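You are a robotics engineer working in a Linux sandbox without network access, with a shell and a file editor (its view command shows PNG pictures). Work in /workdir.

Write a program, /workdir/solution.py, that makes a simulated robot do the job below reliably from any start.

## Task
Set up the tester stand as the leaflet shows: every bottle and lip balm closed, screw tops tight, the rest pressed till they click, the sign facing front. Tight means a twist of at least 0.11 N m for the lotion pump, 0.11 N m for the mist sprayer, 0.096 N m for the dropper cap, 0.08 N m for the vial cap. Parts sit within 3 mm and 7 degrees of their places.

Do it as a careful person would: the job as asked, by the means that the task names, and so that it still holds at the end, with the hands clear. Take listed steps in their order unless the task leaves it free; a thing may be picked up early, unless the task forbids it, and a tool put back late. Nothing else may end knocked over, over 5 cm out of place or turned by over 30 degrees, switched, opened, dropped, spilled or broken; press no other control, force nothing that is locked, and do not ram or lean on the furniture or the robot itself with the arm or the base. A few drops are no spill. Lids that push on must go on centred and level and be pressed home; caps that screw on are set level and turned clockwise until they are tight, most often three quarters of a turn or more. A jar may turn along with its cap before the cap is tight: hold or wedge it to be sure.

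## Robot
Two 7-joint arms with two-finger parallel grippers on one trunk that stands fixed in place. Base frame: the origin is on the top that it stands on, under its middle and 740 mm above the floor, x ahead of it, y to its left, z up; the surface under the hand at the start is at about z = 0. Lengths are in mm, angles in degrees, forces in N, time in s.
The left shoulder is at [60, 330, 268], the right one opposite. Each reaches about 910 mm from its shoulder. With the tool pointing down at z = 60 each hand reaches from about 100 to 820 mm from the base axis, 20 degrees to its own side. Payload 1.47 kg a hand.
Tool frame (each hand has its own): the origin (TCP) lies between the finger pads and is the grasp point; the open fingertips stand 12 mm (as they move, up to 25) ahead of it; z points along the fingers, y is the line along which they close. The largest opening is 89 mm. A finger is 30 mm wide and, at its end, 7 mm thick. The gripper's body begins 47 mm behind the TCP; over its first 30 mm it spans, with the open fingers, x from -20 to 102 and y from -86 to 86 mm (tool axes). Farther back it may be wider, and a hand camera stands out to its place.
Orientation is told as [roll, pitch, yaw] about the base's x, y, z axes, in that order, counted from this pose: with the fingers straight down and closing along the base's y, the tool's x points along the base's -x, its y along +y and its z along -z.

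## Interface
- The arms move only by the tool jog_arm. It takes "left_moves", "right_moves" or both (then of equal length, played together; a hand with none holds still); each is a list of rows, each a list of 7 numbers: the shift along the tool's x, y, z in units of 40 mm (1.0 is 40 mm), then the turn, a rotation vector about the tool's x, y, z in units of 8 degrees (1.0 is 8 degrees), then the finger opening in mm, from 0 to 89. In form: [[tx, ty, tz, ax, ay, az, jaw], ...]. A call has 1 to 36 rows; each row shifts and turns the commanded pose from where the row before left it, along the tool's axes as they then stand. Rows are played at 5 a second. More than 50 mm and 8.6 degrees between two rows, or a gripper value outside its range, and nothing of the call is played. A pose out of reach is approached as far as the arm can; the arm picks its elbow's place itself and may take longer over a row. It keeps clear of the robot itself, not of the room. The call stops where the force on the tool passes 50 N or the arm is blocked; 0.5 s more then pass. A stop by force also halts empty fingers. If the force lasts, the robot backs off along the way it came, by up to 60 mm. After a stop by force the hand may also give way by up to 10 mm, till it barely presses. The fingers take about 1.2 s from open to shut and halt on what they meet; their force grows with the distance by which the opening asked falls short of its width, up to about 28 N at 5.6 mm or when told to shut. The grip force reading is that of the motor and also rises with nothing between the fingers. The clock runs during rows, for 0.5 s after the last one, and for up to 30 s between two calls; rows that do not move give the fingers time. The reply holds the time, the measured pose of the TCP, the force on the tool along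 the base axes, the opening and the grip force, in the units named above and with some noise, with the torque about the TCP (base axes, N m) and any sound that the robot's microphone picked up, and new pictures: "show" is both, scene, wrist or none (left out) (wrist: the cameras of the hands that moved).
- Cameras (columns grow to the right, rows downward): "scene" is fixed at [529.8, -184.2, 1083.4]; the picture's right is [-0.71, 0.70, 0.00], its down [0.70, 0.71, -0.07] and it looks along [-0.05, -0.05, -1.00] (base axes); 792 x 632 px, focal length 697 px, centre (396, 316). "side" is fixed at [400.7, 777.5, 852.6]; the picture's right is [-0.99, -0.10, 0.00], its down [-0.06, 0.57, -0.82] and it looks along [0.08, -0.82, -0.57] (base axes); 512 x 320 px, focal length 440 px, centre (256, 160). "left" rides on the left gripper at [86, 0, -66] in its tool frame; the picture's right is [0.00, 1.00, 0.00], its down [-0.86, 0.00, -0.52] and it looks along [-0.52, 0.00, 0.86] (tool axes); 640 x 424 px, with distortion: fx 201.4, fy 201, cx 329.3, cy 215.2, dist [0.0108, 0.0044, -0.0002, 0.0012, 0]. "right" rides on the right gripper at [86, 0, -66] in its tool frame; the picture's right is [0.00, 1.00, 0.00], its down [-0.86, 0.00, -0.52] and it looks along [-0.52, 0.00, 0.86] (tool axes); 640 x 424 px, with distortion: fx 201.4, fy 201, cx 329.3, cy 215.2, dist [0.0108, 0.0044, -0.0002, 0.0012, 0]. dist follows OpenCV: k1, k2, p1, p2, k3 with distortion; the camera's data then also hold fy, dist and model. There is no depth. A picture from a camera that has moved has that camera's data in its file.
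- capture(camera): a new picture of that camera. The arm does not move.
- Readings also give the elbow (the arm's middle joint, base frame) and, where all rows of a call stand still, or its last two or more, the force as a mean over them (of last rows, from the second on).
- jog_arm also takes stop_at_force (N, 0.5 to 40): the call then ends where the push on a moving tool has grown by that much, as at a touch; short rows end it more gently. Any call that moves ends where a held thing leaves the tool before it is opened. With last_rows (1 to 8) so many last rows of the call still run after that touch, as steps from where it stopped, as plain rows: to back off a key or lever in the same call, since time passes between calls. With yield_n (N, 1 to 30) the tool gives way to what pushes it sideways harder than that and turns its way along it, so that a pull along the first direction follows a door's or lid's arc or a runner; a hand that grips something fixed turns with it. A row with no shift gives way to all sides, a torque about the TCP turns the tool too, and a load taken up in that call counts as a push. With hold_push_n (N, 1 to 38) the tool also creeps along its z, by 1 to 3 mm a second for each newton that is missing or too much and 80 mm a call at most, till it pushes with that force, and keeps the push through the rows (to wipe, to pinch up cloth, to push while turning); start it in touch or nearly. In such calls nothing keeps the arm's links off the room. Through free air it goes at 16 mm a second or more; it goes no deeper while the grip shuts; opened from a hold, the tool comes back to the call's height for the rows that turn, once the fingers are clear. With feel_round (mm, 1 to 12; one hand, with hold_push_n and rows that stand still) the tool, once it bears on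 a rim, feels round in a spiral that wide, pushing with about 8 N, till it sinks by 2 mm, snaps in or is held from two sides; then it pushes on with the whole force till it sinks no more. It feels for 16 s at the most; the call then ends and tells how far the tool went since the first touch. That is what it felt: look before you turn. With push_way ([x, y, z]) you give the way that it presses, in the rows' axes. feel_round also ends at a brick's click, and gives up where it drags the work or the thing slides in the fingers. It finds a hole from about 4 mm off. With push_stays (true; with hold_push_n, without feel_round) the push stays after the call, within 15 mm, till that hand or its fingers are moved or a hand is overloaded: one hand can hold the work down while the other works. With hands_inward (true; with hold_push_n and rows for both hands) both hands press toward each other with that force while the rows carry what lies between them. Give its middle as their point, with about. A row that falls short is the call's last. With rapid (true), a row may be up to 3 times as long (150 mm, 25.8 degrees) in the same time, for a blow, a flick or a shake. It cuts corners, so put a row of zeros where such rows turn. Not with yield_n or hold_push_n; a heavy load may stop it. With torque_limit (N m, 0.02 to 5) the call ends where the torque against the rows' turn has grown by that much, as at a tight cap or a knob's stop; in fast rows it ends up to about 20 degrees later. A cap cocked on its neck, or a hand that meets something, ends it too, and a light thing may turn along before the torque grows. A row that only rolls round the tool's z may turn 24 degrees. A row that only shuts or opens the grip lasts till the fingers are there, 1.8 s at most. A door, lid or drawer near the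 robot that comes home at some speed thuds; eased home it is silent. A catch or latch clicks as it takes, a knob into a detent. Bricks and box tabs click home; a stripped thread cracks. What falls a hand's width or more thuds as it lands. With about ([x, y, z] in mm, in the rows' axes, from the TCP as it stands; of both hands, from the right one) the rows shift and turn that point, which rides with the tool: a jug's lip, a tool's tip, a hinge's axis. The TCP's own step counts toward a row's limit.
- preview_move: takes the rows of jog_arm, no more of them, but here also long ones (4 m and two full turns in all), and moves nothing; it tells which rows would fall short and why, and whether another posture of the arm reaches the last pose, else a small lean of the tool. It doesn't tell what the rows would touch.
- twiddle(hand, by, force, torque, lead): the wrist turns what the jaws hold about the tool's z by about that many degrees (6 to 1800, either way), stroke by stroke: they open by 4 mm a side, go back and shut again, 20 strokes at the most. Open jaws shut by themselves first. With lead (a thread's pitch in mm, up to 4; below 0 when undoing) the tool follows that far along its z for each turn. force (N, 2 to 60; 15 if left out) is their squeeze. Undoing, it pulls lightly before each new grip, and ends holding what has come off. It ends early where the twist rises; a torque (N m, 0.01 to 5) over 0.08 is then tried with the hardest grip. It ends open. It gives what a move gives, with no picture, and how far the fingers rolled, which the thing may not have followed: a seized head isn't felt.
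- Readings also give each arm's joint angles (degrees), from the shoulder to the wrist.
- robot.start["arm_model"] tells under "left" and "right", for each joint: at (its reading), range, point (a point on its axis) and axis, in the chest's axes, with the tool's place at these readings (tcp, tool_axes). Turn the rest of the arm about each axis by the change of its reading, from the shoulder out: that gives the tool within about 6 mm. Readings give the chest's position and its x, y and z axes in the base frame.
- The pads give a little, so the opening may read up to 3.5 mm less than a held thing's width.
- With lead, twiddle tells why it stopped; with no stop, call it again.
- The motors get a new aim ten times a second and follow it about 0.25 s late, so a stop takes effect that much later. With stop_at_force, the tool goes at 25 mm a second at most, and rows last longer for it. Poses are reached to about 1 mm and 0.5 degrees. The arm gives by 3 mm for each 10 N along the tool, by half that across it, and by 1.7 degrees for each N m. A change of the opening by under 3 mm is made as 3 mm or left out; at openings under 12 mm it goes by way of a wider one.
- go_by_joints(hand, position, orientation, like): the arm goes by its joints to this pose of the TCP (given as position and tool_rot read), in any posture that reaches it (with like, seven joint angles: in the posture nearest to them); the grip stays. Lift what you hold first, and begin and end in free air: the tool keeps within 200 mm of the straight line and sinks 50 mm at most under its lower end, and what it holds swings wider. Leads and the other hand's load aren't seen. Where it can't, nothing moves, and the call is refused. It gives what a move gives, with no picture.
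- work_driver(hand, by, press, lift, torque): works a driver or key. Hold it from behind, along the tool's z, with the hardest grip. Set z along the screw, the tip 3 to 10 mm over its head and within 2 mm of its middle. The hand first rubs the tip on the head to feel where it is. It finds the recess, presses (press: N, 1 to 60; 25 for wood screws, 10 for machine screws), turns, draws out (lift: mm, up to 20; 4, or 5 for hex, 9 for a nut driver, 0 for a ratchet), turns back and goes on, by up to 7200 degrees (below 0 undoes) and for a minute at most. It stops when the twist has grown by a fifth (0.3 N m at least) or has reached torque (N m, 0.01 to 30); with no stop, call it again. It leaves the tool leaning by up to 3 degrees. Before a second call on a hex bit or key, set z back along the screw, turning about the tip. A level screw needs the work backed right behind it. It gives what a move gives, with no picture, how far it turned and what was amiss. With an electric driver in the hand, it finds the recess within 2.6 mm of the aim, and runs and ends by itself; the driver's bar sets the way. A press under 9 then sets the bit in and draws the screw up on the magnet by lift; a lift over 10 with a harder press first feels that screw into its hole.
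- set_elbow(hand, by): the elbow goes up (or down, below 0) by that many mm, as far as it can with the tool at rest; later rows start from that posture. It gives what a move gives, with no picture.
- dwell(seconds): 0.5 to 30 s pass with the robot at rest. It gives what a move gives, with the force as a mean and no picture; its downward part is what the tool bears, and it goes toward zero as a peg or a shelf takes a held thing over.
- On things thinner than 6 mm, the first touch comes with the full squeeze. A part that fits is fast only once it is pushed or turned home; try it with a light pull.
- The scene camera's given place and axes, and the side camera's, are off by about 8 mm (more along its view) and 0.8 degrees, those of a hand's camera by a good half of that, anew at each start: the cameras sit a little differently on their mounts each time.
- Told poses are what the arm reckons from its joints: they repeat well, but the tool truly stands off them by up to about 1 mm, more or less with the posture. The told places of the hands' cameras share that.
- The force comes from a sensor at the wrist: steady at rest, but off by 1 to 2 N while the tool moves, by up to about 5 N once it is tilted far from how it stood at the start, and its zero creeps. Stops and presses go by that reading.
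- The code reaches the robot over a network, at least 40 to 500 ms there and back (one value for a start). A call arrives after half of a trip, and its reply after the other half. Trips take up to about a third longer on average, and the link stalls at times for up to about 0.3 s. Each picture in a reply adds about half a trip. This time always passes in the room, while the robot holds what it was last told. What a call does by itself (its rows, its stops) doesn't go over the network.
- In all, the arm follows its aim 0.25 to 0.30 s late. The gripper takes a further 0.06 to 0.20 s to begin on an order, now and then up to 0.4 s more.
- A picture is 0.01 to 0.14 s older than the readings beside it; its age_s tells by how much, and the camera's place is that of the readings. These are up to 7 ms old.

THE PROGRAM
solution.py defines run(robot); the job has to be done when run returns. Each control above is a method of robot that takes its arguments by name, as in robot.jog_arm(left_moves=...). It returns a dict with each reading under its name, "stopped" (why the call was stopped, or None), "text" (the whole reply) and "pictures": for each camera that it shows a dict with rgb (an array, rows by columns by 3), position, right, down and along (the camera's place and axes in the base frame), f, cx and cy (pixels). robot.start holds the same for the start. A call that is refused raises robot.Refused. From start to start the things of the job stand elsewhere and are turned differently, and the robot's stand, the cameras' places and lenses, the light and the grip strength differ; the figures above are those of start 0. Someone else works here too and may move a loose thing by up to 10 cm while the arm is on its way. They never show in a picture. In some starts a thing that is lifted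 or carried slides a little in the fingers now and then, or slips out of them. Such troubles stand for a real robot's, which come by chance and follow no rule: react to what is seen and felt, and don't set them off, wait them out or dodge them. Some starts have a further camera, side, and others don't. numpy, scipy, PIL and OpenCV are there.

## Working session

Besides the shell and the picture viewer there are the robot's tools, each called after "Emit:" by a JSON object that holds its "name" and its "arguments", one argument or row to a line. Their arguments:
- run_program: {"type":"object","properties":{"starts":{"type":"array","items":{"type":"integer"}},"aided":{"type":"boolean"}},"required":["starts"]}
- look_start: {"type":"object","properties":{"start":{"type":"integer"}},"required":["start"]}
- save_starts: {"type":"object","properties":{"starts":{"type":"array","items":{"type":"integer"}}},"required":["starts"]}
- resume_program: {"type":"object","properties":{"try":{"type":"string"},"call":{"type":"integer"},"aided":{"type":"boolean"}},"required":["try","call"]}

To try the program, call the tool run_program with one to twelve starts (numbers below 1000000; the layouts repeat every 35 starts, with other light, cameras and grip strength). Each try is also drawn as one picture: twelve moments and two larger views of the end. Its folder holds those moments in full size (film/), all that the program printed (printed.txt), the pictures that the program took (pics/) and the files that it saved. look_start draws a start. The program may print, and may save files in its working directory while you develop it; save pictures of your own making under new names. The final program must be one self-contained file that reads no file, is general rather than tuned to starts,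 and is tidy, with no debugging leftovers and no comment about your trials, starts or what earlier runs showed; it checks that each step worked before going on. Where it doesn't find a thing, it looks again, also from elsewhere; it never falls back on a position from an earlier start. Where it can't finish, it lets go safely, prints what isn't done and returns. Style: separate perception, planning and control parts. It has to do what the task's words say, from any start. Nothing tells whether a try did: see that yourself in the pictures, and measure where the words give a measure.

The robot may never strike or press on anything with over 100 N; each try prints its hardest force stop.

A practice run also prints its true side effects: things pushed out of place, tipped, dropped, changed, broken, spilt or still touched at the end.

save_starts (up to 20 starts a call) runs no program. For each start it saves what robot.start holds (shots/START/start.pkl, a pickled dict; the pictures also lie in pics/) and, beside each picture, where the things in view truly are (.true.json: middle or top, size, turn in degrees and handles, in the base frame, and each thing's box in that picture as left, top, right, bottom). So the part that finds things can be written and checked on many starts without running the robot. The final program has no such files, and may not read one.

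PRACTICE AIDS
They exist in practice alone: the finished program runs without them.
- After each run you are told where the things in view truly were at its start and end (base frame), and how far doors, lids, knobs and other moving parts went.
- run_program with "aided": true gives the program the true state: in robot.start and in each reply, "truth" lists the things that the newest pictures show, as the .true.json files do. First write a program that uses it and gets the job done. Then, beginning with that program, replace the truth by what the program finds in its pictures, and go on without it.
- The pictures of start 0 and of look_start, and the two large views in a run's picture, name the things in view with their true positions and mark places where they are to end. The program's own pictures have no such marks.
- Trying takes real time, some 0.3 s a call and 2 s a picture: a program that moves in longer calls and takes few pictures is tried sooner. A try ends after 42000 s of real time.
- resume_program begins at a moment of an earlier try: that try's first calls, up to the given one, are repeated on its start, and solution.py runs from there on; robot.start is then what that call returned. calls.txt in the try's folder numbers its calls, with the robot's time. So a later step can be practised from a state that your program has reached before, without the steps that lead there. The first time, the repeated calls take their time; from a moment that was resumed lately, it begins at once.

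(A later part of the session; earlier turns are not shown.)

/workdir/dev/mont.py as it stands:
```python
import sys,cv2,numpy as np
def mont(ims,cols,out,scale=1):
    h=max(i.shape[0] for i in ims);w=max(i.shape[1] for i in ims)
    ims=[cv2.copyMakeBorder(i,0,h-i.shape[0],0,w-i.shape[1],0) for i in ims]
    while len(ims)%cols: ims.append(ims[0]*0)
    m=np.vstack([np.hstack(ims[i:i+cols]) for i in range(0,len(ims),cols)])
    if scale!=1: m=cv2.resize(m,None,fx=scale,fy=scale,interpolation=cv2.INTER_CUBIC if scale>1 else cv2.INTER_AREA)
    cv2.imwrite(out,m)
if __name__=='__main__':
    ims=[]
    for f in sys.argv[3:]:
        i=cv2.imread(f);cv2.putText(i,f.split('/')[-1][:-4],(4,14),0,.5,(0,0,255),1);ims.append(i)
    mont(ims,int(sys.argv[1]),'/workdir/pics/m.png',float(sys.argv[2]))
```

```bash
cd /workdir/dev/src; cat d3_search.py; cd ..; cat harness.py ds.py dry.py
```

```text
from d2_parts import *
# ======================================================================================================================
# PERCEPTION: finding parts by their colours
# ======================================================================================================================

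# Brightness and its spread; red and blue; their spread along and across that hue. See shades().
PAINTS = {"white": (0.2, 0.26, 0.05, -0.02, 0.024, 0.016), "clear": (0.16, 0.13, 0.005, -0.003, 0.022, 0.015),
          "silver": (-0.05, 0.34, 0.05, -0.005, 0.05, 0.035), "black": (-0.95, 0.3, 0.045, 0.01, 0.04, 0.035),
          "gold": (-0.2, 0.36, 0.24, -0.41, 0.14, 0.04), "amber": (-0.8, 0.28, 0.42, -0.22, 0.17, 0.08),
          "teal": (-0.33, 0.26, -0.48, 0.03, 0.13, 0.03), "blue": (-0.88, 0.28, -0.11, 0.45, 0.14, 0.045),
          "pink": (-0.38, 0.24, 0.48, -0.05, 0.09, 0.035), "yellow": (-0.12, 0.22, 0.19, -0.72, 0.18, 0.04),
          "green": (-0.16, 0.22, -0.15, -0.54, 0.13, 0.04), "purple": (-0.54, 0.3, 0.29, 0.39, 0.12, 0.045)}
SLANTS = 6                                       # directions of edges that are told apart
LAYERS = [*PAINTS, *["edge"] * SLANTS, "in view"]
EDGE = LAYERS.index("edge")
INSIDE, AROUND = 80, 36
GREYS = ("white", "clear", "silver")
SEE_THROUGH = {"clear": 0.12, "silver": 0.1, "amber": 0.6}           # the share of the ground's hue that a paint takes on
# The same for the mat, the bench and the robot's mat.
GROUNDS = np.float32([(0.0, 0.035, 0.002, 0.0, 0.012, 0.012), (0.0, 0.05, 0.24, -0.31, 0.04, 0.02),
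                      (-0.39, 0.05, 0.01, 0.03, 0.018, 0.018)])


def bell(values, middle, spread):
    return np.exp(-0.5 * np.minimum(((values - middle) / spread) ** 2, 60)) / (2.507 * spread)


def hue_density(colours, red, blue, lengthwise, across):
    c, s = unit([red, blue]).tolist()
    return (bell(colours[1] * c + colours[2] * s, red * c + blue * s, lengthwise)
            * bell(colours[2] * c - colours[1] * s, 0.0, across))


def edge_frame(slant):
    """For a small square of pixels, their distances along and across an edge in one of the SLANTS directions."""
    return np.tensordot(turn(2, -180 * slant / SLANTS)[:2, :2], np.indices((17, 17))[::-1] - 8, 1)


def edge_filter(slant):
    """Gives the height of a sharp step in that direction, and nothing for an even slope."""
    lengthwise, across = edge_frame(slant)
    narrow, wide = (across * bell(across, 0, width) * bell(lengthwise, 0, 2.0) for width in (1.0, 2.8))
    kernel = narrow / np.sum(narrow * across) - wide / np.sum(wide * across)
    return np.float32(kernel / np.sum(kernel * np.clip(across / 2.5, -0.5, 0.5)))


def backdrop(view, world):
    """What each pixel would show without the parts.

    Returns how far (mm) it lies outside each of the GROUNDS, whether it shows a post, and whether anything else.
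    """
    rows, columns = view.rgb.shape[:2]
    rays = view.rays(np.stack(np.meshgrid(np.arange(0.5, columns, 2), np.arange(0.5, rows, 2)), -1)).reshape(-1, 3)
    on_mat, on_bench = (view.eye + rays * ((view.eye[2] - z) / np.maximum(-rays[:, 2], 0.1))[:, None]
                        for z in world.stand[2, 3] + np.array([MAT_TOP, 0]))
    local = np.linalg.inv(world.stand)
    off_mat = outside(carry(local, on_mat), MAT)
    off_robot_mat = outside(on_bench @ world.stand[:3, :3], ROBOT_MAT)
    covered = ((view.screens + bench_screens(world, 1.5, posts=False)).hide(view.eye, on_mat)
               | (outside(carry(local, on_mat), MAT_PRINT) < 0) | (outside(carry(local, on_bench), BENCH) > -3))
    layers = (off_mat, -np.minimum(off_mat, off_robot_mat), off_robot_mat,
              post_screens(world, 1.0).hide(view.eye, on_mat), covered)
    layers = np.stack([cv2.resize(np.float32(a).reshape(rows // 2, -1), (columns, rows)) for a in layers])
    return layers[:3], layers[3] > 0.2, layers[4] > 0.2


def shades(view, ground, bare):
    """Each pixel's colour as (brightness, red, blue) in logarithms, and that of the ground around it.

    Brightness counts from that of the mat in the same light, and red and blue from the mat's grey, so that neither
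    shadows nor the camera's colour cast matter. ground tells which of the GROUNDS lies behind a pixel, and bare whether
    nothing known covers it.
    """
    red, green, blue = np.log(cv2.GaussianBlur(view.rgb, (3, 3), 0.7).astype(np.float32) + 12).transpose(2, 0, 1)
    own, plain = np.stack([green, red - green, blue - green]), GROUNDS[:, [0, 2, 3]][ground].transpose(2, 0, 1)
    sampled = bare & (ground == 0) if np.sum(bare & (ground == 0)) > 2000 else bare
    own[1:] -= np.median((own - plain)[1:, sampled], axis=1)[:, None, None]
    light = (own - plain).transpose(1, 2, 0)
    usable = np.float32(bare & (np.hypot(light[..., 1], light[..., 2]) < 0.04 + 0.06 * (ground > 0)))[..., None]
    window = int(np.clip(30 * view.focal[0] / view.eye[2], 10, 50)) * 2 + 1
    spread = cv2.blur(cv2.blur(np.dstack([light * usable, usable]), (window, window)), (window, window))
    filled = np.where(usable, light, spread[..., :3] / (spread[..., 3:] + 1e-4))
    offset, scale = np.float32([3.2, -0.25, -0.25]), np.float32([100, 500, 500])
    light = cv2.medianBlur(((filled - offset) * scale + 0.5).clip(0, 255).astype(np.uint8), window) / scale + offset
    own[0] -= light[..., 0]
    return own, light[..., 1:].transpose(2, 0, 1)


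@lru_cache(maxsize=None)
def sprite(kind, standing):
    """What a part shows from directions 0, 10 ... 180 degrees off its axis, the eye being on the side of its x.

    Returns, for each direction, points counted from its middle, their layers of evidence and the area shown. The points
    are INSIDE ones on its face, then AROUND ones on its outline and as many just beyond it. Of a clear cover that stands
    on end only the closed end catches the light.
    """
    skin = kind.skin(0.6)
    if kind.clear and standing:
        skin = skin[skin[:, 2] > kind.height - 0.1]
    levels, names = zip(*kind.paints)
    paint = np.array([LAYERS.index(name) for name in names])[np.searchsorted(levels, skin[:, 2] - 1e-6)]
    if names == ("silver",):
        paint[(skin[:, 2] == kind.mouth[0]) & (np.hypot(*skin[:, :2].T) < kind.mouth[1])] = LAYERS.index("black")
    points, layers, areas = [], [], []
    for slant in range(0, 181, 10):
        local = (skin - UP * kind.middle) @ turn(1, slant)
        order = np.argsort(-local[:, 2])
        shown = order[np.unique(np.round(local[order, :2]) @ [1000, 1], return_index=True)[1]]
        shape = np.zeros((200, 200), np.uint8)
        shape[tuple(np.round(local[shown, 1::-1] + 100).astype(int).T)] = 1
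        chosen = [evenly(shown, INSIDE)]
        flat = [local[chosen[0], :2]]
        for size in (1, 7):
            grown = cv2.dilate(shape, cv2.getStructuringElement(cv2.MORPH_ELLIPSE, (size, size)))
            contours, _ = cv2.findContours(grown, cv2.RETR_EXTERNAL, cv2.CHAIN_APPROX_NONE)
            flat.append(evenly(np.vstack(contours)[:, 0], AROUND) - 100.0)
            chosen.append(shown[np.linalg.norm(flat[-1][:, None] - local[shown, :2], axis=2).argmin(1)])
        points.append(np.c_[np.vstack(flat), local[np.concatenate(chosen), 2]] @ turn(1, slant).T)
        layers.append(np.r_[paint[chosen[0]], [EDGE] * AROUND, paint[chosen[2]]])
        areas.append(len(shown))
    return np.float32(points), np.array(layers), np.float32(areas)


def evenly(items, count):
    return items[((np.arange(count) + 0.5) * len(items) / count).astype(int)]


class Evidence:
    """For each paint, how much likelier each pixel of a view shows it than the bare bench: log odds, in tenths."""

    def __init__(self, view, world):
        self.view = view
        off_grounds, post, covered = backdrop(view, world)
        ground = off_grounds.argmin(0)
        own, tint = shades(view, ground, ~covered & ~post)
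        hues, bare = own - np.concatenate([0 * tint[:1], tint]), 1.0
        for off, (level, spread, *hue) in zip(off_grounds, GROUNDS.tolist()):
            shaded = bell(own[0], level - 0.15, 0.2) * (own[0] < level)
            bare += (off < 6) * (0.8 * bell(own[0], level, spread) + 0.25 * shaded) * hue_density(hues, *hue)
        self.odds = np.full((len(LAYERS), *ground.shape), 10, np.int8)
        plain = GROUNDS[:, [0, 2, 3]][ground].transpose(2, 0, 1)
        for layer, (name, paint) in zip(self.odds, PAINTS.items()):
            pure, at_edge = (bell(c[0], *paint[:2]) * hue_density(c - SEE_THROUGH.get(name, 0) * plain, *paint[2:])
                             for c in (own, own + 0.7 * (own - plain)))
            layer[:] = 10 * np.log((0.8 * pure + 0.5 * at_edge) / bare + 0.06)
            layer[post] = 0 if name in GREYS else np.maximum(layer[post], 0)
        for slant, layer in enumerate(self.odds[EDGE:-1]):
            step = np.sqrt(sum(cv2.filter2D(channel, -1, edge_filter(slant)) ** 2 for channel in own))
            grain = [np.median(step[::4, ::4][(ground == k)[::4, ::4]]) if np.any(ground[::4, ::4] == k) else 0
                     for k in range(len(GROUNDS))]
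            crest = step / cv2.dilate(step + 1e-6, np.uint8(np.abs(edge_frame(slant)[0, 5:-5, 5:-5]) < 0.6))
            layer[:] = np.clip(20 * np.log(step / (2.4 * np.float32(grain)[ground] + 0.012) + 0.1), -15, 25)
            layer[:] = np.minimum(layer, np.clip(90 * (crest - 0.62), -5, 25))
        self.odds[EDGE:-1, cv2.dilate(np.uint8(post), np.ones((3, 3))) > 0] = 0
        covered[[0, -1]] = covered[:, [0, -1]] = True
        self.odds[:, covered] = 0

    def look_up(self, layers, pixels):
        _, rows, columns = self.odds.shape
        pixels = (pixels + 0.5).astype(np.int32)
        return self.odds[layers, pixels[..., 1].clip(0, rows - 1), pixels[..., 0].clip(0, columns - 1)]

    def weight(self, points):
        return np.minimum((250 / np.linalg.norm(points - self.view.eye, axis=-1)) ** 2, 2)

    def explain(self, kind, pose):
        """Takes the pixels that a part covers out of the search."""
        if kind.length:
            pieces = [box(-kind.length / 2 - 4, kind.length / 2 + 4, -7, 7, 0, kind.height + 4, 30)]
        else:
            pieces = [np.vstack([ring(r0 + 1.5, z0 - 1.5, 12), ring(r1 + 1.5, z1 + 1.5, 12)])
                      for (z0, r0), (z1, r1) in zip(kind.profile, kind.profile[1:])]
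        covered = np.zeros(self.odds.shape[1:], np.uint8)
        for piece in pieces:
            pixels = self.view.project(carry(pose, piece))
            if self.view.frames(pixels).any():
                cv2.fillConvexPoly(covered, cv2.convexHull((pixels + 0.5).astype(np.int32)), 1)
        self.odds[:, covered > 0] = 0

    def support(self, kind, middles, axes, in_view=False):
        """Log odds times area for parts at these middles and axes; or, with in_view, just the area that can be seen."""
        points, layers, areas = sprite(kind, bool(abs(axes[0, 2]) > 0.95))
        toward = unit(self.view.eye - middles)
        cosine = np.sum(toward * axes, -1, keepdims=True)
        row = np.round(np.degrees(np.arccos(cosine[:, 0].clip(-1, 1))) / 10).astype(int)
        side = unit(toward - cosine * axes + [1e-4, 2e-4, 0])
        frame = np.stack([side, np.cross(axes, side), axes], 1).astype(np.float32)
        pixels, layers = self.view.project(np.float32(middles[:, None]) + points[row] @ frame), layers[row]
        rim = pixels[:, INSIDE:-AROUND]
        slants = azimuth(np.roll(rim, 1, 1) - np.roll(rim, -1, 1)) * SLANTS / 180
        layers[:, INSIDE:-AROUND] += np.round(slants).astype(int) % SLANTS
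        odds = self.look_up(-1 if in_view else layers, pixels)
        odds[:, -AROUND:] = np.maximum(odds[:, -AROUND:], 0)
        face, outline, spill = (part.mean(1) / 10 for part in np.split(odds, [INSIDE, INSIDE + AROUND], axis=1))
        colour, doubt = face - spill, np.maximum(face - spill - 2 * np.maximum(outline, 0), 0)
        mean = face if in_view else colour - 0.7 * doubt + 1.3 * outline
        return mean * areas[row] * self.weight(middles)


@dataclass
class Sighting:
    kind: Kind
    middle: np.ndarray
    axis: np.ndarray
    score: float
    area: float

    @property
    def pose(self):
        return along(self.middle - self.axis * self.kind.middle, self.axis)

    def overlaps(self, other):
        """Whether the two would have to fill the same space."""
        cores = [carry(s.pose, [UP * z for z in steps(min(6, s.kind.middle), s.kind.height - 6, 4)]) for s in (self, other)]
        radii = [np.interp(steps(min(6, s.kind.middle), s.kind.height - 6, 4), *np.transpose(s.kind.profile))
                 for s in (self, other)]
        return (np.linalg.norm(cores[0][:, None] - cores[1], axis=2) < 0.7 * (radii[0][:, None] + radii[1])).any()

    @property
    def worth(self):
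        """Its rank among rivals: by score and cleanness, and lower for a squat part on its side, which is rare."""
        rare = self.kind.height < self.kind.width and abs(self.axis[2]) < 0.95
        return self.score * abs(self.score) / max(self.area, 1) * (0.5 if rare else 1)

    @property
    def in_view(self):
        return self.area > 0.35 * sprite(self.kind, abs(self.axis[2]) > 0.95)[2].min()

    @property
    def plausible(self):
        """Whether enough of it was seen, and that clearly enough, to believe in it."""
        return self.in_view and self.score > 0.6 * self.area


class Search:
    """Looks for parts in several views of one region, the surest first; what one part explains, no other may claim."""

    CELL = 2.5

    def __init__(self, views, world, known, centre=None, radius=np.inf):
        self.world, self.evidence = world, [Evidence(view, world) for view in views]
        for name, pose in known:
            self.explain(KINDS[name], pose)
        x0, x1, y0, y1 = BENCH
        if centre is not None:
            x, y, _ = carry(np.linalg.inv(world.stand), centre)
            x0, x1, y0, y1 = x - radius, x + radius, y - radius, y + radius
        grid = sheet(x0, x1, y0, y1, 0, self.CELL)
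        self.grid = carry(world.stand, grid).reshape(len(np.unique(grid[:, 1])), -1, 3).astype(np.float32)
        self.grid[..., 2] = world.ground(self.grid)

    def explain(self, kind, pose):
        for evidence in self.evidence:
            evidence.explain(kind, pose)

    def support(self, kind, middles, axes, in_view=False):
        middles, axes = (a.reshape(-1, 3) for a in np.broadcast_arrays(middles, axes))
        return sum(evidence.support(kind, middles, axes, in_view) for evidence in self.evidence)

    def sighting(self, kind, middle, axis):
        return Sighting(kind, middle, axis, *[self.support(kind, middle, axis, in_view)[0] for in_view in (False, True)])

    def blots(self, paint, height, size, round_top=False):
        """The few spots on the ground above which, at that height, a patch of paint of about that size shows best."""
        points = self.grid + np.float32(UP * height)

        face = outline = 0
        for evidence in self.evidence:
            pixels, weight = evidence.view.project(points), np.float32(evidence.weight(points))
            face += weight * evidence.look_up(LAYERS.index(paint), pixels)
            if round_top:
                outline += weight * np.max([evidence.look_up(EDGE + k, pixels) for k in range(SLANTS)], 0)
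        total = cv2.GaussianBlur(face, (0, 0), size / 4 / self.CELL)
        if round_top:
            hoop = bell(np.hypot(*np.indices((19, 19)) - 9) * self.CELL, size / 2, 1.0)
            outline = cv2.filter2D(outline, -1, hoop / hoop.sum())
            total = np.minimum(0.5 * total, np.maximum(outline, 0)) + outline
        peaks = np.flatnonzero((total == cv2.dilate(total, np.ones((9, 9)))) & (total != 0))
        return self.grid.reshape(-1, 3)[peaks[np.argsort(-total.ravel()[peaks])[:8]]].astype(float)

    def guesses(self, kind):
        """Rough (middle, axis) pairs, for all the ways in which the part can rest."""
        radius, tries = max(r for _, r in kind.profile), []
        headings = direction(np.arange(0.0, 360, 12))
        for (low, _), (high, paint) in zip([(0, ""), *kind.paints], kind.paints):
            size = 2 * np.interp(steps(low + 0.2, high, 2), *np.transpose(kind.profile)).max()
            if high - low > 10 and size > 9:
                slides = (kind.middle - steps(low + size / 3, max(high - size / 3, low + size / 3), 4))[:, None, None]
                tries += [(spot + UP * radius + slides * headings, headings) for spot in self.blots(paint, radius, size)]
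        paint = next(name for level, name in kind.paints if level >= kind.middle)
        ends = [(kind.middle, UP)] * kind.stands + [(kind.height - kind.middle, -UP)] * (paint in GREYS[1:])
        for height, axis in ends:
            showing = height + axis[2] * (kind.height - kind.middle) * kind.clear
            tries += [(spot + sheet(-4, 4, -4, 4, height, 2), axis)
                      for spot in self.blots(paint, showing, kind.width, kind.clear)]
        if kind.profile[0][1] < 5.5:
            tries += [(carry(self.world.stand, (x, y, MAT_TOP + 3 + kind.middle)), UP) for x, y, *_ in POSTS[:4]]
        found = []
        for middles, axes in tries:
            middles, axes = (a.reshape(-1, 3) for a in np.broadcast_arrays(middles, axes))
            score = self.support(kind, middles, axes)
            found.append((score.max(), middles[score.argmax()], axes[score.argmax()]))
        return [guess[1:] for guess in sorted(found, key=lambda guess: -guess[0])[:7] if guess[0] > 0]

    def climb(self, kind, middle, axis):
        """Improves a guess by small steps. A lying part may also be raised or pitched a little, at a price."""
        lying = abs(axis[2]) < 0.95
        x = np.r_[middle, azimuth(axis), 90 - angle_between(axis, UP)]
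        level = np.r_[self.world.ground(middle) + max(r for _, r in kind.profile), 0] if lying else x[[2, 4]]
        moves = np.diag([1, 1, 0.7, 140 / kind.height, 100 / kind.height])[[0, 1, 2, 3, 4] if lying else [0, 1]]
        moves = np.vstack([0 * moves[:1], moves, -moves])
        for size in (3.0, 1.5, 0.75):
            for _ in range(6):
                tried = x + size * moves
                score = self.support(kind, tried[:, :3], direction(tried[:, 3], tried[:, 4]))
                best = np.argmax(score - np.abs(score) * (np.abs(tried[:, [2, 4]] - level) @ [0.008, 0.002]))
                x = tried[best]
                if best == 0:
                    break
        return self.sighting(kind, x[:3], direction(x[3], x[4]))

    def sightings(self, kind):
        found = [self.climb(kind, *guess) for guess in self.guesses(kind)]
        lying = [s for s in found if abs(s.axis[2]) < 0.95 and kind.height < 70]
        return found + [self.climb(kind, s.middle + s.axis * (kind.height - 2 * kind.middle), -s.axis) for s in lying]

    def find(self, names):
        """The sightings of as many of these parts as can be seen."""
        found = {}
        while len(found) < len(names):
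            hopefuls = [s for name in names if name not in found for s in self.sightings(KINDS[name]) if s.plausible]
            sure = []
            for hopeful in share_out(hopefuls):
                now = self.sighting(hopeful.kind, hopeful.middle, hopeful.axis)
                if now.plausible and now.score > 0.75 * hopeful.score:
                    sure.append(now)
                    self.explain(now.kind, now.pose)
            if not sure:
                break
            found.update({s.kind.name: s for s in sure})
        return found


def share_out(sightings):
    """At most one sighting for each part and each spot, chosen so that they score most together; the best first."""
    spots, names, table = [], sorted({s.kind.name for s in sightings}), {}
    for s in sorted(sightings, key=lambda s: -s.worth):
        spot = next((i for i, first in enumerate(spots) if first.overlaps(s)), len(spots))
        spots += [s] * (spot == len(spots))
        table.setdefault((names.index(s.kind.name), spot), s)
    worth = np.zeros((len(names), len(spots)))
    for place, s in table.items():
        worth[place] = s.worth
    chosen = [table[place] for place in zip(*linear_sum_assignment(worth, maximize=True)) if place in table]
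    return sorted(chosen, key=lambda s: -s.worth)
"""Development only: logs every robot call and keeps the pictures."""
import sys,time,pickle,re,os,json,numpy as np
sys.path.insert(0,'/workdir/dev/src')
np.set_printoptions(precision=1,suppress=True,linewidth=220)
def f(v,n=1): return '['+','.join(f'{x:.{n}f}' for x in v)+']'
class Logged:
    def __init__(s,robot,quiet=True):
        s._r=robot;s.start=robot.start;s.Refused=robot.Refused;s.n=0;s.t0=time.time();s.last=robot.start
        s.out=open('out.txt','w',buffering=1);s.pk=open('pics.pkl','wb');s.real=sys.stdout
        if quiet: sys.stdout=s.out
        pickle.dump(('start',{k:v for k,v in robot.start.items() if k!='pictures'}),s.pk)
        for c,p in robot.start.get('pictures',{}).items(): s.keep(c,p)
    def keep(s,c,p):
        pickle.dump(('pic',s.n,c,{k:v for k,v in p.items() if k!='rgb'},{k:v for k,v in s.last.items() if k.startswith(('left_','right_','truth'))}),s.pk);s.pk.flush()
    def __getattr__(s,name):
        fn=getattr(s._r,name)
        def call(**kw):
            s.n+=1
            try: r=fn(**kw)
            except s._r.Refused as e:
                print(f'#{s.n} {name} REFUSED',e,str(kw)[:400],file=s.out);raise
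            if 'left_position' in r: s.last=r
            if 'truth' in r: s.last=dict(s.last,truth=r['truth'])
            for c,p in (r.get('pictures') or {}).items(): s.keep(c,p)
            if name=='capture': print(f'#{s.n} pic {kw["camera"]}',file=s.out);return r
            if name=='preview_move': return r
            hs=[kw['hand']] if 'hand' in kw else [h for h in('left','right') if h+'_moves' in kw] or ['right']
            o={k:v for k,v in kw.items() if k not in('hand','left_moves','right_moves','position','orientation','like')}
            for h in hs:
                ex=[l for l in r['text'].split('\n') if l.strip() and not l.startswith(('t:','left_','right_','chest')) and 'joints allow a turn' not in l and not l.startswith(('hardest press','stops so far'))]
                ex=' | '.join(ex);ex=ex.replace('the force on the tool changed by as much as was asked','touch');ex=re.sub(r"; the commanded pose[^|]*","",ex);ex=re.sub(r"stopped in row (\d+) \(\w+ hand\):",r"STOP\1",ex)
                rows=kw.get(h+'_moves');dq=f" dq{np.abs(np.array(kw['like'])-r[h+'_joint angles']).max():.0f} q{f(r[h+'_joint angles'],0)}" if 'like' in kw else ''
                print(f"#{s.n} {r['t']:.0f}s {h[0].upper()} {'jog%d'%len(rows) if rows else name[:7]}{dq} {o or ''} p{f(r[h+'_position'])} r{f(r[h+'_tool_rot'],0)} F{f(r[h+'_contact_force'])} M{f(r[h+'_moment'],3)} w{r[h+'_grip_width']} g{r[h+'_grip_force']:.0f} {ex}",file=s.out)
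            return r
        return call
def load(run):
    """pictures of a run: list of dicts with rgb, n, name, reading"""
    import cv2,glob
    d=sorted(glob.glob(f'/workdir/runs/{run}*'))[0] if not run.startswith('/') else run
    out=[];fh=open(d+'/pics.pkl','rb');files=sorted(glob.glob(d+'/pics/*.png'),key=lambda x:int(x.split('/')[-1].split('_')[0]))
    by={}
    for x in files: by.setdefault(x.split('_')[-1][:-4],[]).append(x)
    while True:
        try: e=pickle.load(fh)
        except EOFError: break
        if e[0]=='pic':
            _,n,c,p,r=e;p.update(n=n,name=c,reading=r,file=by[c].pop(0));p['rgb']=cv2.imread(p['file'])[:,:,::-1].copy();out.append(p)
    return out
"""Development only: datasets with calibration."""
from harness import *
from d_vision import *
from mont import mont
import ast
arms={h:Arm(h) for h in('left','right')}
NAMES={'header sign':'sign','wide clear cover':'wide cover','slim clear cover':'slim cover'}
def mkview(p,lens):
    r=p['reading'];sc=Screens();name=p['name']
    for h,a in arms.items():
        q=np.array(r[h+'_joint angles']);sc+=arm_screens(a,q,h!=name)
        if h==name: sc+=hand_screens(make_pose(Rotation.from_euler("xyz",r[h+'_tool_rot'],degrees=True).as_matrix()@tool_axes(180.,0.),r[h+'_position']),r[h+'_grip_width'])
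    v=View(p,lens[name],sc);v.n=p['n'];v.name=name;v.reading=r;return v
class DS:
    def __init__(s,run,verbose=False):
        P=load(run);s.lens={c:np.zeros(10) for c in('left','right','scene','side')};s.all=[mkview(p,s.lens) for p in P];s.run=run
        s.first=[v for v in s.all if v.n==0];n=[v.n for v in s.all if v.name=='scene' and v.n>0][0]
        s.survey=[v for v in s.all if 0<v.n<=n];s.close=[v for v in s.all if v.n>n]
        s.truth=json.load(open(f"/workdir/shots/{int(run.split('start')[1])%35}/pics/000_scene.true.json"))['things']
        for v in s.all:
            for t in v.reading.get('truth',[]):
                if all(np.linalg.norm(np.array(t['centre'])-u['centre'])>8 for u in s.truth): s.truth.append(t)
        for t in s.truth: t['name']=NAMES.get(t['name'],t['name'])
        f=f'/tmp/cal_{run}.pkl'
        if os.path.exists(f):
            st,lf,L=pickle.load(open(f,'rb'))
            for c in L: s.lens[c][:]=L[c]
        else:
            t=time.time();hv=[v for v in s.survey if v.name!='scene'];st=spot_stand(hv)
            st,share=fit_stand(hv,st,Screens(),[s.lens['left'],s.lens['right']],reaches=(10,7,5,3,2,1.5),spread=(15,15,.3,2))
            lf=find_leaflet(hv,st)
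            print(run,'stand',st[:3,3].round(2).tolist(),azimuth(st[:3,0]).round(2),'share',round(share,2),f'{time.time()-t:.1f}s','leaf',(np.linalg.inv(st)@lf)[:2,3],azimuth((np.linalg.inv(st)@lf)[:3,0]).round(1));print('   L',s.lens['left'],'R',s.lens['right'])
            pickle.dump((st,lf,s.lens),open(f,'wb'))
        s.world=World(st,lf);s.inv=np.linalg.inv(st)
    def S(s,*u): return carry(s.world.stand,np.array(u,float))
    def view(s,n): return [v for v in s.all if v.n==n][0]
def draw(v,pts,scale=1,centre=None,size=None,col=(0,0,255),im=None):
    c=np.array(v.rgb.shape[1::-1])/2-.5 if centre is None else v.project(centre);size=v.rgb.shape[1::-1] if size is None else (size,size)
    if im is None: im=cv2.resize(cv2.getRectSubPix(v.rgb[:,:,::-1].copy(),size,tuple(map(float,c))),None,fx=scale,fy=scale,interpolation=cv2.INTER_CUBIC)
    for u in ((v.project(pts) if pts.shape[-1]==3 else pts)-c+np.array(size)/2)*scale-.5:
        if 0<=u[0]<im.shape[1]-1 and 0<=u[1]<im.shape[0]-1: im[int(u[1]):int(u[1])+2,int(u[0]):int(u[0])+2]=col
    return im
if __name__=='__main__':
    for r in sys.argv[1:]: D=DS(r)
"""Development only: python dry.py RUN runs solution.py on a kinematic stand-in from the end of that run."""
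import sys,os,runpy,re;sys.path.insert(0,'/workdir/dev')
from harness import *
from b_robot import *
class Fake:
    class Refused(Exception):pass
    def __init__(s,q):
        s.q=q;s.w={'left':45.,'right':45.};s.arm={h:Arm(h) for h in q};s.start=s.rd()
    def rd(s):
        r={'t':0,'stopped':None,'text':'','pictures':{}}
        for h in s.q:
            T=s.arm[h].tool(s.q[h]);r.update({h+'_position':T[:3,3],h+'_tool_rot':Rotation.from_matrix(T[:3,:3]@tool_axes(180.,0.).T).as_euler('xyz',degrees=True),h+'_joint angles':s.q[h],h+'_grip_width':s.w[h],h+'_grip_force':0,h+'_contact_force':[0,0,0],h+'_moment':[0,0,0]})
        return r
    def go_by_joints(s,hand,position,orientation,like): s.q[hand]=np.array(like);return s.rd()
    def dwell(s,**k):return s.rd()
    def twiddle(s,**k):return s.rd()
    def capture(s,camera):return{'pictures':{camera:{}}}
    def jog_arm(s,**k):
        for h in s.q:
            if h+'_moves' not in k:continue
            T=s.arm[h].tool(s.q[h]);P=[];assert 1<=len(k[h+'_moves'])<=36
            for r in k[h+'_moves']:
                r=np.array(r);assert np.linalg.norm(r[:3])*40<=50 and np.linalg.norm(r[3:6])*8<=(24 if np.abs(r[:5]).max()<1e-6 else 8.6),r
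                T=T@make_pose(Rotation.from_rotvec(r[3:6]*8,degrees=True).as_matrix(),r[:3]*40);P.append(T);s.w[h]=r[6] or 20
            tr,ok=s.arm[h].follow(s.q[h][None],P);s.q[h]=tr[0,-1]
            if not ok[0] or s.arm[h].slack(tr).min()<0:print('!!! jog leaves the reach',s.q[h])
        return s.rd()
if __name__=='__main__':
    r=load(sys.argv[1]);r=[p for p in r if p['n']<=(int(sys.argv[2]) if len(sys.argv)>2 else 1e9)][-1]['reading'];os.chdir('/tmp')
    try: runpy.run_path('/workdir/solution.py')['run'](Fake({h:np.array(r[h+'_joint angles']) for h in('left','right')}))
    finally:
        sys.stdout=sys.__stdout__;print(''.join(l[:200].rstrip()+'\n' for l in open('out.txt') if not l.startswith('#')))
```

```bash
cd /workdir/dev; cat collect.py; cat exp.py | head -80; cat v2.py v4.py mont.py lg.sh; ls /workdir/runs /workdir/pics | head -80; cat /workdir/shots/0/pics/000_scene.true.json | head -c 2500
```

```text
"""Development only: survey plus close-ups, aided."""
from harness import *
from f_control import *
from t1 import mkview
NAMES={'header sign':'sign','wide clear cover':'wide cover','slim clear cover':'slim cover','lip balm tube':'pink tube'}
def collect(robot,close=True):
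    robot=Logged(robot);H={s:Hand(robot,s) for s in('left','right')};R,L=H['right'],H['left']
    V=[mkview(p,c,robot.start) for c,p in robot.start['pictures'].items()]
    st=spot_stand(V);w=World(st,find_leaflet(V,st));S=lambda*u:carry(st,np.array(u,float))
    def room(h,parts=(),blanket=120):
        o=L if h is R else R
        return Room(w,parts,o.arm.balls(o.joints),blanket)
    def view(h,rm,t,out):
        q=plan_view(h.arm,rm,t,h.joints,89,out)
        if q is None: print('NO VIEW',h.side,carry(np.linalg.inv(st),t));return
        way=route(h.arm,rm,h.joints,q,89)
        if way is None: print('NO ROUTE');return
        h.swing(way);p=h.picture();print('VIEW',h.side,carry(np.linalg.inv(st),t),'cam',carry(np.linalg.inv(st),np.array(p['position'])));return p
    down=[(hd,t,d,abs(t-31)*.1+(d-250)*.03) for hd in range(0,360,15) for t in(31,20,10,42) for d in(250,275,300)]
    truth={}
    def note():
        for t in robot.last.get('truth',[]): truth[t['name'] if t['name']!='lip balm tube' else str(np.round(np.array(t['centre'])/15))]=t
    for u in((210,-50),(330,-60),(350,110)): view(L,room(L),S(*u,8),down);note()
    def park(h,pose):
        rm=room(h);Q=h.arm.postures(pose);c=rm.arm_cost(h.arm,Q)+travel_cost(Q,h.joints);h.swing(route(h.arm,rm,h.joints,Q[c.argmin()],89))
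    park(L,make_pose(tool_axes(-60,20),[400,200,250]))
    for u in((-320,-20),(-170,-20),(-20,-40),(120,0),(240,60)):
        view(R,room(R),S(*u,8),down);note()
        if u[0]==-320: pass
    park(R,make_pose(tool_axes(180,0),S(-40,130,300)));robot.capture(camera='scene');note()
    if not close: return
    parts=[]
    for t in truth.values():
        n=NAMES.get(t['name'],t['name'])
        if n in KINDS and t['foot_top_z'][1]>45:
            c=np.array(t['centre'])
            if n=='sign': parts.append((n,st@upright([0,119.5,8])))
            else: parts+=[('lotion bottle',upright([c[0],c[1],t['foot_top_z'][1]-90]))]
    for t in truth.values():
        n=NAMES.get(t['name'],t['name'])
        if n in KINDS and (KINDS[n].on or t['tilt']>10):
            c=np.array(t['centre']);print('PART',n,t)
            rm=room(R,parts,38);p=view(R,rm,c,[(hd,tl,d,abs(tl-20)*.03+d*.05) for hd in range(0,360,15) for tl in(20,5,35) for d in(130,150,175,200,240)])
            if p is None: continue
            h0=azimuth(R.pose[:3,0])
            view(R,rm,c,[(hd,tl,d,abs(tl-75)*.05+d*.05+abs(abs(wrap(hd-h0))-100)*.02) for hd in range(0,360,15) for tl in(65,75,85) for d in(130,150,175,200,240)])
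"""Development only: hand-set world of start 0 and simple skills for physics experiments."""
from harness import *
from f_control import *
ST=upright([515.55,-332.75,0],135)
def S(*u): return carry(ST,np.array(u,float))
def lying(mid,az,name):
    a=direction(az+135);return along(S(*mid)-a*KINDS[name].height/2,a)
def world0():
    w=World(ST,ST@upright([30,231,0],-2.5))
    for n,u in {'lotion bottle':(-190.7,84,8),'mist bottle':(-260,84,8),'serum bottle':(-320.1,83.3,8),'scent vial':(12.9,-153.6,8),'pink tube':(-129.9,-105.5,8),'yellow tube':(-308.1,-27.7,8),'green tube':(-334.2,21.1,8),'purple tube':(-26.7,-131,8),'wide cover':(183.4,-70.9,8),'mist sprayer':(251.9,89.7,11),'yellow cap':(266.2,-110.4,8),'purple cap':(235.7,-145.8,8),'green cap':(185,125,8),'pink cap':(335,172,0)}.items(): w.parts[n]=upright(S(*u))
    w.parts['sign']=ST@upright([0,119.5,8])
    w.parts['lotion pump']=lying((271.7,-48.9,21.5),-72,'lotion pump')
    w.parts['vial cap']=lying((324.1,-74.4,18.5),-65,'vial cap')
    w.parts['roller insert']=lying((391.2,-56.7,7.5),-62,'roller insert')
    w.parts['dropper cap']=lying((167.8,66.3,19.5),100,'dropper cap')
    w.parts['slim cover']=lying((379.2,129.3,11),45,'slim cover')
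    return w
def resumed(w,names):
    for n in names: w.parts[n]=w.home(n)
class Exp:
    def __init__(s,robot,world=None):
        s.robot=Logged(robot);s.R=Hand(s.robot,'right');s.L=Hand(s.robot,'left');s.w=world or world0()
    def room(s,h,without=(),extra=()):
        o=s.L if h is s.R else s.R
        return Room(s.w,[(n,p) for n,p in s.w.parts.items() if n not in without]+list(extra),o.arm.balls(o.joints))
    def go(s,h,q,load=NO_LOAD,without=()):
        way=route(h.arm,s.room(h,without),h.joints,q,round(h.jaw),load)
        if way is None: raise Trouble('no route')
        h.swing(way)
    def goto(s,h,pose,load=NO_LOAD,without=()):
        room=s.room(h,without);Q=h.arm.postures(pose);c=room.arm_cost(h.arm,Q)+travel_cost(Q,h.joints)
        assert np.isfinite(c.min()),'no posture'
        s.go(h,Q[c.argmin()],load,without)
    def plan(s,n,target=None,lowest=None,h=None):
        h=h or s.R;k=KINDS[n];target=s.w.home(n) if target is None else target
        t=time.process_time()
        p=plan_transfer(h.arm,s.room(h,extra=[(n,target)]),k,h.joints,s.w.parts[n],target,target[2,3]+k.reach if lowest is None else lowest)
        if p is None: raise Trouble('no plan '+n)
        d=lambda st:(round(azimuth(st.low[:3,0])-135),round(np.degrees(np.arcsin(st.low[2,0]))),st.opening,round(st.cost,1),st.joints.round())
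        print('PLAN',n,f'{time.process_time()-t:.2f}s cost {p.cost:.1f} hold',p.hold[:3,3],d(p.pick),d(p.place));return p
    def pick(s,n,p,h=None,look=True):
        h=h or s.R
        s.go(h,p.pick.joints)
        if look: h.picture()
        if abs(h.jaw-p.pick.opening)>3: h.set_jaw(p.pick.opening)
        h.move(shifted(p.pick.low,UP*25),p.pick.opening,pace=30)
        if look: h.picture()
        h.move(p.pick.low,stop_at_force=6)
        h.set_jaw(0);h.move(p.pick.high)
    def over(s,n,p,gap,h=None):
        h=h or s.R
        s.go(h,p.place.joints,carry(p.hold,KINDS[n].skin(8)),[n]);h.move(shifted(p.place.low,UP*gap),pace=30);h.picture()
    def leave(s,n,p,h=None):
        h=h or s.R
        s.w.parts[n]=h.pose@p.hold;print('SET',n,carry(np.linalg.inv(ST),s.w.parts[n][:3,3]))
        h.set_jaw(p.place.opening);h.move(p.place.high)
    def seat(s,n,gap=22,more=4):
        p=s.plan(n);s.pick(n,p,look=False);s.over(n,p,gap);s.R.move(shifted(p.place.low,-UP*more),stop_at_force=5);s.leave(n,p)
    def side(s,h,target,dists=(150,180,210,250,300),tilts=(95,110,80),without=()):
        room=s.room(h,without);best=None
        for d in dists:
          for t in tilts:
            for hd in range(0,360,15):
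                ax=tool_axes(hd,t);cam=target-d*(ax@[-.52,0,.86]);pose=make_pose(ax,cam-ax@CAMERA_PLACE)
                if room.hand_cost(pose[None],round(h.jaw))[0]>0 or pose[2,3]<70: continue
                Q=h.arm.postures(pose)
                if not len(Q): continue
                c=room.arm_cost(h.arm,Q)+.3*travel_cost(Q,h.joints)+d/30
                if best is None or c.min()<best[0]: best=(c.min(),Q[c.argmin()],d,t,hd)
        print('SIDE',best);s.go(h,best[1],without=without);return h.picture()
    def twist(s,by,per=10,h=None,**kw):
        h=h or s.R;p=h.pose;n=int(np.ceil(abs(by)/per))
        return h.play([p@upright([0,0,0],by*(i+1)/n) for i in range(n)],**kw)
    def plan_turn(s,n,tipz,by=180,h=None):
        h=h or s.R;k=KINDS[n];room=s.room(h);c=s.w.parts[n][:3,3].copy();c[2]=tipz+fingertip(k.width);op=round(k.width+12)
        hd=np.arange(0,360,10.);poses=make_pose(tool_axes(hd,0.),c);cost=room.hand_cost(poses,op);print('turn costs',cost)
        opts=sorted([(max(cost[(i-j)%36] for j in range(by//10+1)),poses[i],op) for i in range(36)],key=lambda o:o[0])
        st=best_stroke(h.arm,room,[o for o in opts if np.isfinite(o[0])],h.joints,turn_by=by);print('TURN',azimuth(st.low[:3,0])-135,st.cost,st.joints);return st
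    def crop(s,files):pass
    def nudge(s,d,h=None,rest=3,**kw):
from tsearch import *
def overlay(V,found,out='/workdir/pics/m.png',cols=3,scale=1):
    ims=[]
    for v in V:
        im=v.rgb[:,:,::-1].copy()
        for n,s in found.items():
            k=KINDS[n];pose=s if isinstance(s,np.ndarray) else s.pose
            p,_=part_outline(k,pose,v.eye,1.5);px=v.project(carry(pose,p))
            ok=v.frames(px)
            for u in px[ok]: im[int(u[1]+.5),int(u[0]+.5)]=(0,0,255)
            if ok.any(): cv2.putText(im,n.replace(' ','')[:2]+n.split()[-1][:2],tuple(map(int,px[ok].max(0))),0,.35,(255,0,0),1)
        ims.append(im)
    mont(ims,cols,out,scale)
if __name__=='__main__':
    r=sys.argv[1];D=DS(r if '_' in r else f'020_start{r}');V=[v for v in D.survey if v.name!='scene']
    S=Search(V,D.world,[('sign',D.world.stand@upright([0,119.5,8]))]);found=S.find([n for n in KINDS if n!='sign'])
    overlay([V[int(i)] for i in sys.argv[2]],found,cols=2,scale=1.2)
    for n,s in found.items(): print(n,carry(D.inv,s.middle),round(s.score),round(s.area))
from v2 import *
from tposes import tposes
def crops(V,pt,k,pose,n=3,size=90):
    o=[]
    for v in sorted([v for v in V if v.sees(pt[None])[0]],key=lambda v:np.linalg.norm(v.eye-pt))[:n]:
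        im=draw(v,carry(pose,part_outline(k,pose,v.eye,3)[0]),2,pt,size);o.append(im)
    return o+[np.zeros((size*2,size*2,3),np.uint8)]*(n-len(o))
if __name__=='__main__':
  o=[]
  for r in sys.argv[1:]:
    D=DS(r if '_' in r else f'020_start{r}');V=[v for v in D.survey if v.name!='scene'];T=tposes(D)
    S=Search(V,D.world,[('sign',D.world.stand@upright([0,119.5,8]))]);ts={n:S.sighting(KINDS[n],carry(p,UP*KINDS[n].middle),p[:3,2]) for n,p in T.items()}
    found=S.find([n for n in KINDS if n!='sign'])
    for n,p in T.items():
        k=KINDS[n];c=carry(p,UP*k.height/2)
        if n not in found or np.linalg.norm(carry(found[n].pose,UP*k.height/2)-c)>8:
            print(r,n,'true',carry(D.inv,c),round(ts[n].score),round(ts[n].area),*(['found',carry(D.inv,found[n].middle),round(found[n].score),round(found[n].area)] if n in found else []))
            o+=crops(V,c,k,p)+(crops(V,found[n].middle,k,found[n].pose) if n in found else crops([],c,k,p))
  mont(o,6,'/workdir/pics/m.png',.9)
import sys,cv2,numpy as np
def mont(ims,cols,out,scale=1):
    h=max(i.shape[0] for i in ims);w=max(i.shape[1] for i in ims)
    ims=[cv2.copyMakeBorder(i,0,h-i.shape[0],0,w-i.shape[1],0) for i in ims]
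    while len(ims)%cols: ims.append(ims[0]*0)
    m=np.vstack([np.hstack(ims[i:i+cols]) for i in range(0,len(ims),cols)])
    if scale!=1: m=cv2.resize(m,None,fx=scale,fy=scale,interpolation=cv2.INTER_CUBIC if scale>1 else cv2.INTER_AREA)
    cv2.imwrite(out,m)
if __name__=='__main__':
    ims=[]
    for f in sys.argv[3:]:
        i=cv2.imread(f);cv2.putText(i,f.split('/')[-1][:-4],(4,14),0,.5,(0,0,255),1);ims.append(i)
    mont(ims,int(sys.argv[1]),'/workdir/pics/m.png',float(sys.argv[2]))
#!/bin/bash
# compact view of an exploration log
sed -e "s/stopped in row \([0-9]*\) ([a-z]* hand): /STOP\1 /g" -e "s/the force on the tool changed by as much as was asked/touch/g" -e "s/; the commanded pose[^\"']*\('s line, as far along as the tool got\)\?//g" -e "s/\"[a-z]* joints allow a turn about the tool's z of: \[[^]]*\]\",\? \?//" -e "s/ want \[[^]]*\]//" -e 's/^[0-9]*s //' -e 's/ None$//' -e 's/, /,/g' $1 | grep -v '^ *\[\]$' | grep -v '^ *\["STOP[0-9]* touch"\]'
/workdir/pics:
a.png
m.png
m0.png
m1.png
m2.png
m3.png

/workdir/runs:
003_start0
004_start0
005_start1
005_start6
006_start0
007_start0
008_start0
009_start0
010_start0
011_start0
012_start0
013_start0
014_start0
015_start0
016_start0
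017_start0
018_start0
019_start0
020_start0
020_start12
020_start2
020_start20
020_start21
020_start30
021_start0
022_start0
{"time_s": 0.0, "things": [{"name": "lotion bottle", "centre": [591.0, -527.0, 53.0], "size": [40.0, 40.0, 90.0], "yaw": 135.0, "tilt": 0, "foot_top_z": [8.0, 98.0], "box": [195, 220, 233, 254]}, {"name": "mist bottle", "centre": [640.0, -576.0, 48.0], "size": [34.0, 34.0, 80.0], "yaw": 135.0, "tilt": 0, "foot_top_z": [8.0, 88.0], "box": [151, 223, 186, 252]}, {"name": "serum bottle", "centre": [683.0, -618.0, 40.0], "size": [28.0, 28.0, 64.0], "yaw": 135.0, "tilt": 0, "foot_top_z": [8.0, 72.0], "box": [115, 227, 146, 251]}, {"name": "scent vial", "centre": [615.0, -215.0, 40.0], "size": [21.0, 21.0, 64.0], "yaw": 170.0, "tilt": 0, "foot_top_z": [8.0, 72.0], "box": [340, 387, 357, 402]}, {"name": "lip balm tube", "centre": [682.0, -350.0, 38.0], "size": [17.0, 17.0, 60.0], "yaw": 8.0, "tilt": 0, "foot_top_z": [8.0, 68.0], "box": [245, 356, 263, 368]}, {"name": "lip balm tube", "centre": [753.0, -531.0, 38.0], "size": [17.0, 17.0, 60.0], "yaw": -63.0, "tilt": 0, "foot_top_z": [8.0, 68.0], "box": [125, 305, 149, 319]}, {"name": "lip balm tube", "centre": [737.0, -584.0, 38.0], "size": [17.0, 17.0, 60.0], "yaw": -96.0, "tilt": 0, "foot_top_z": [8.0, 68.0], "box": [108, 272, 133, 287]}, {"name": "lip balm tube", "centre": [627.0, -259.0, 38.0], "size": [17.0, 17.0, 60.0], "yaw": -117.0, "tilt": 0, "foot_top_z": [8.0, 68.0], "box": [315, 373, 330, 385]}, {"name": "header sign", "centre": [432.0, -417.0, 63.0], "size": [170.0, 4.0, 110.0], "yaw": 135.0, "tilt": 0, "foot_top_z": [8.0, 118.0], "box": [275, 200, 396, 220]}, {"name": "lotion pump", "centre": [358.0, -106.0, 22.0], "size": [27.0, 27.0, 107.0], "yaw": -116.0, "tilt": 90, "foot_top_z": [8.0, 35.0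], "box": [507, 291, 535, 359]}, {"name": "wide clear cover", "centre": [436.0, -153.0, 22.0], "size": [25.0, 25.0, 27.0], "yaw": 108.0, "tilt": 0, "foot_top_z": [8.0, 35.0], "box": [453, 330, 470, 347]}, {"name": "mist sprayer", "centre": [274.0, -218.0, 60.0], "size": [24.0, 24.0, 97.0], "yaw": 135.0, "tilt": 0, "foot_top_z": [11.0, 108.0], "box": [501, 218, 519, 237]}, {"name": "slim clear cover", "centre": [156.0, -156.0, 11.0], "size": [22.0, 22.0, 27.0], "yaw": -116.0, "tilt": 90, "foot_top_z": [0.0, 22.0], "box": [574, 199, 595, 221]}, {"name": "dropper cap", "centre": [350.0, -261.0, 20.0], "size": [23.0, 23.0, 84.0], "yaw": -123.0, "tilt": 90, "foot_top_z": [8.0, 31.0], "box": [440, 223, 457, 276]}, {"name": "roller insert", "centre": [279.0, -16.0, 8.0], "size": [15.0, 15.0, 21.0], "yaw": -61.0, "tilt
```

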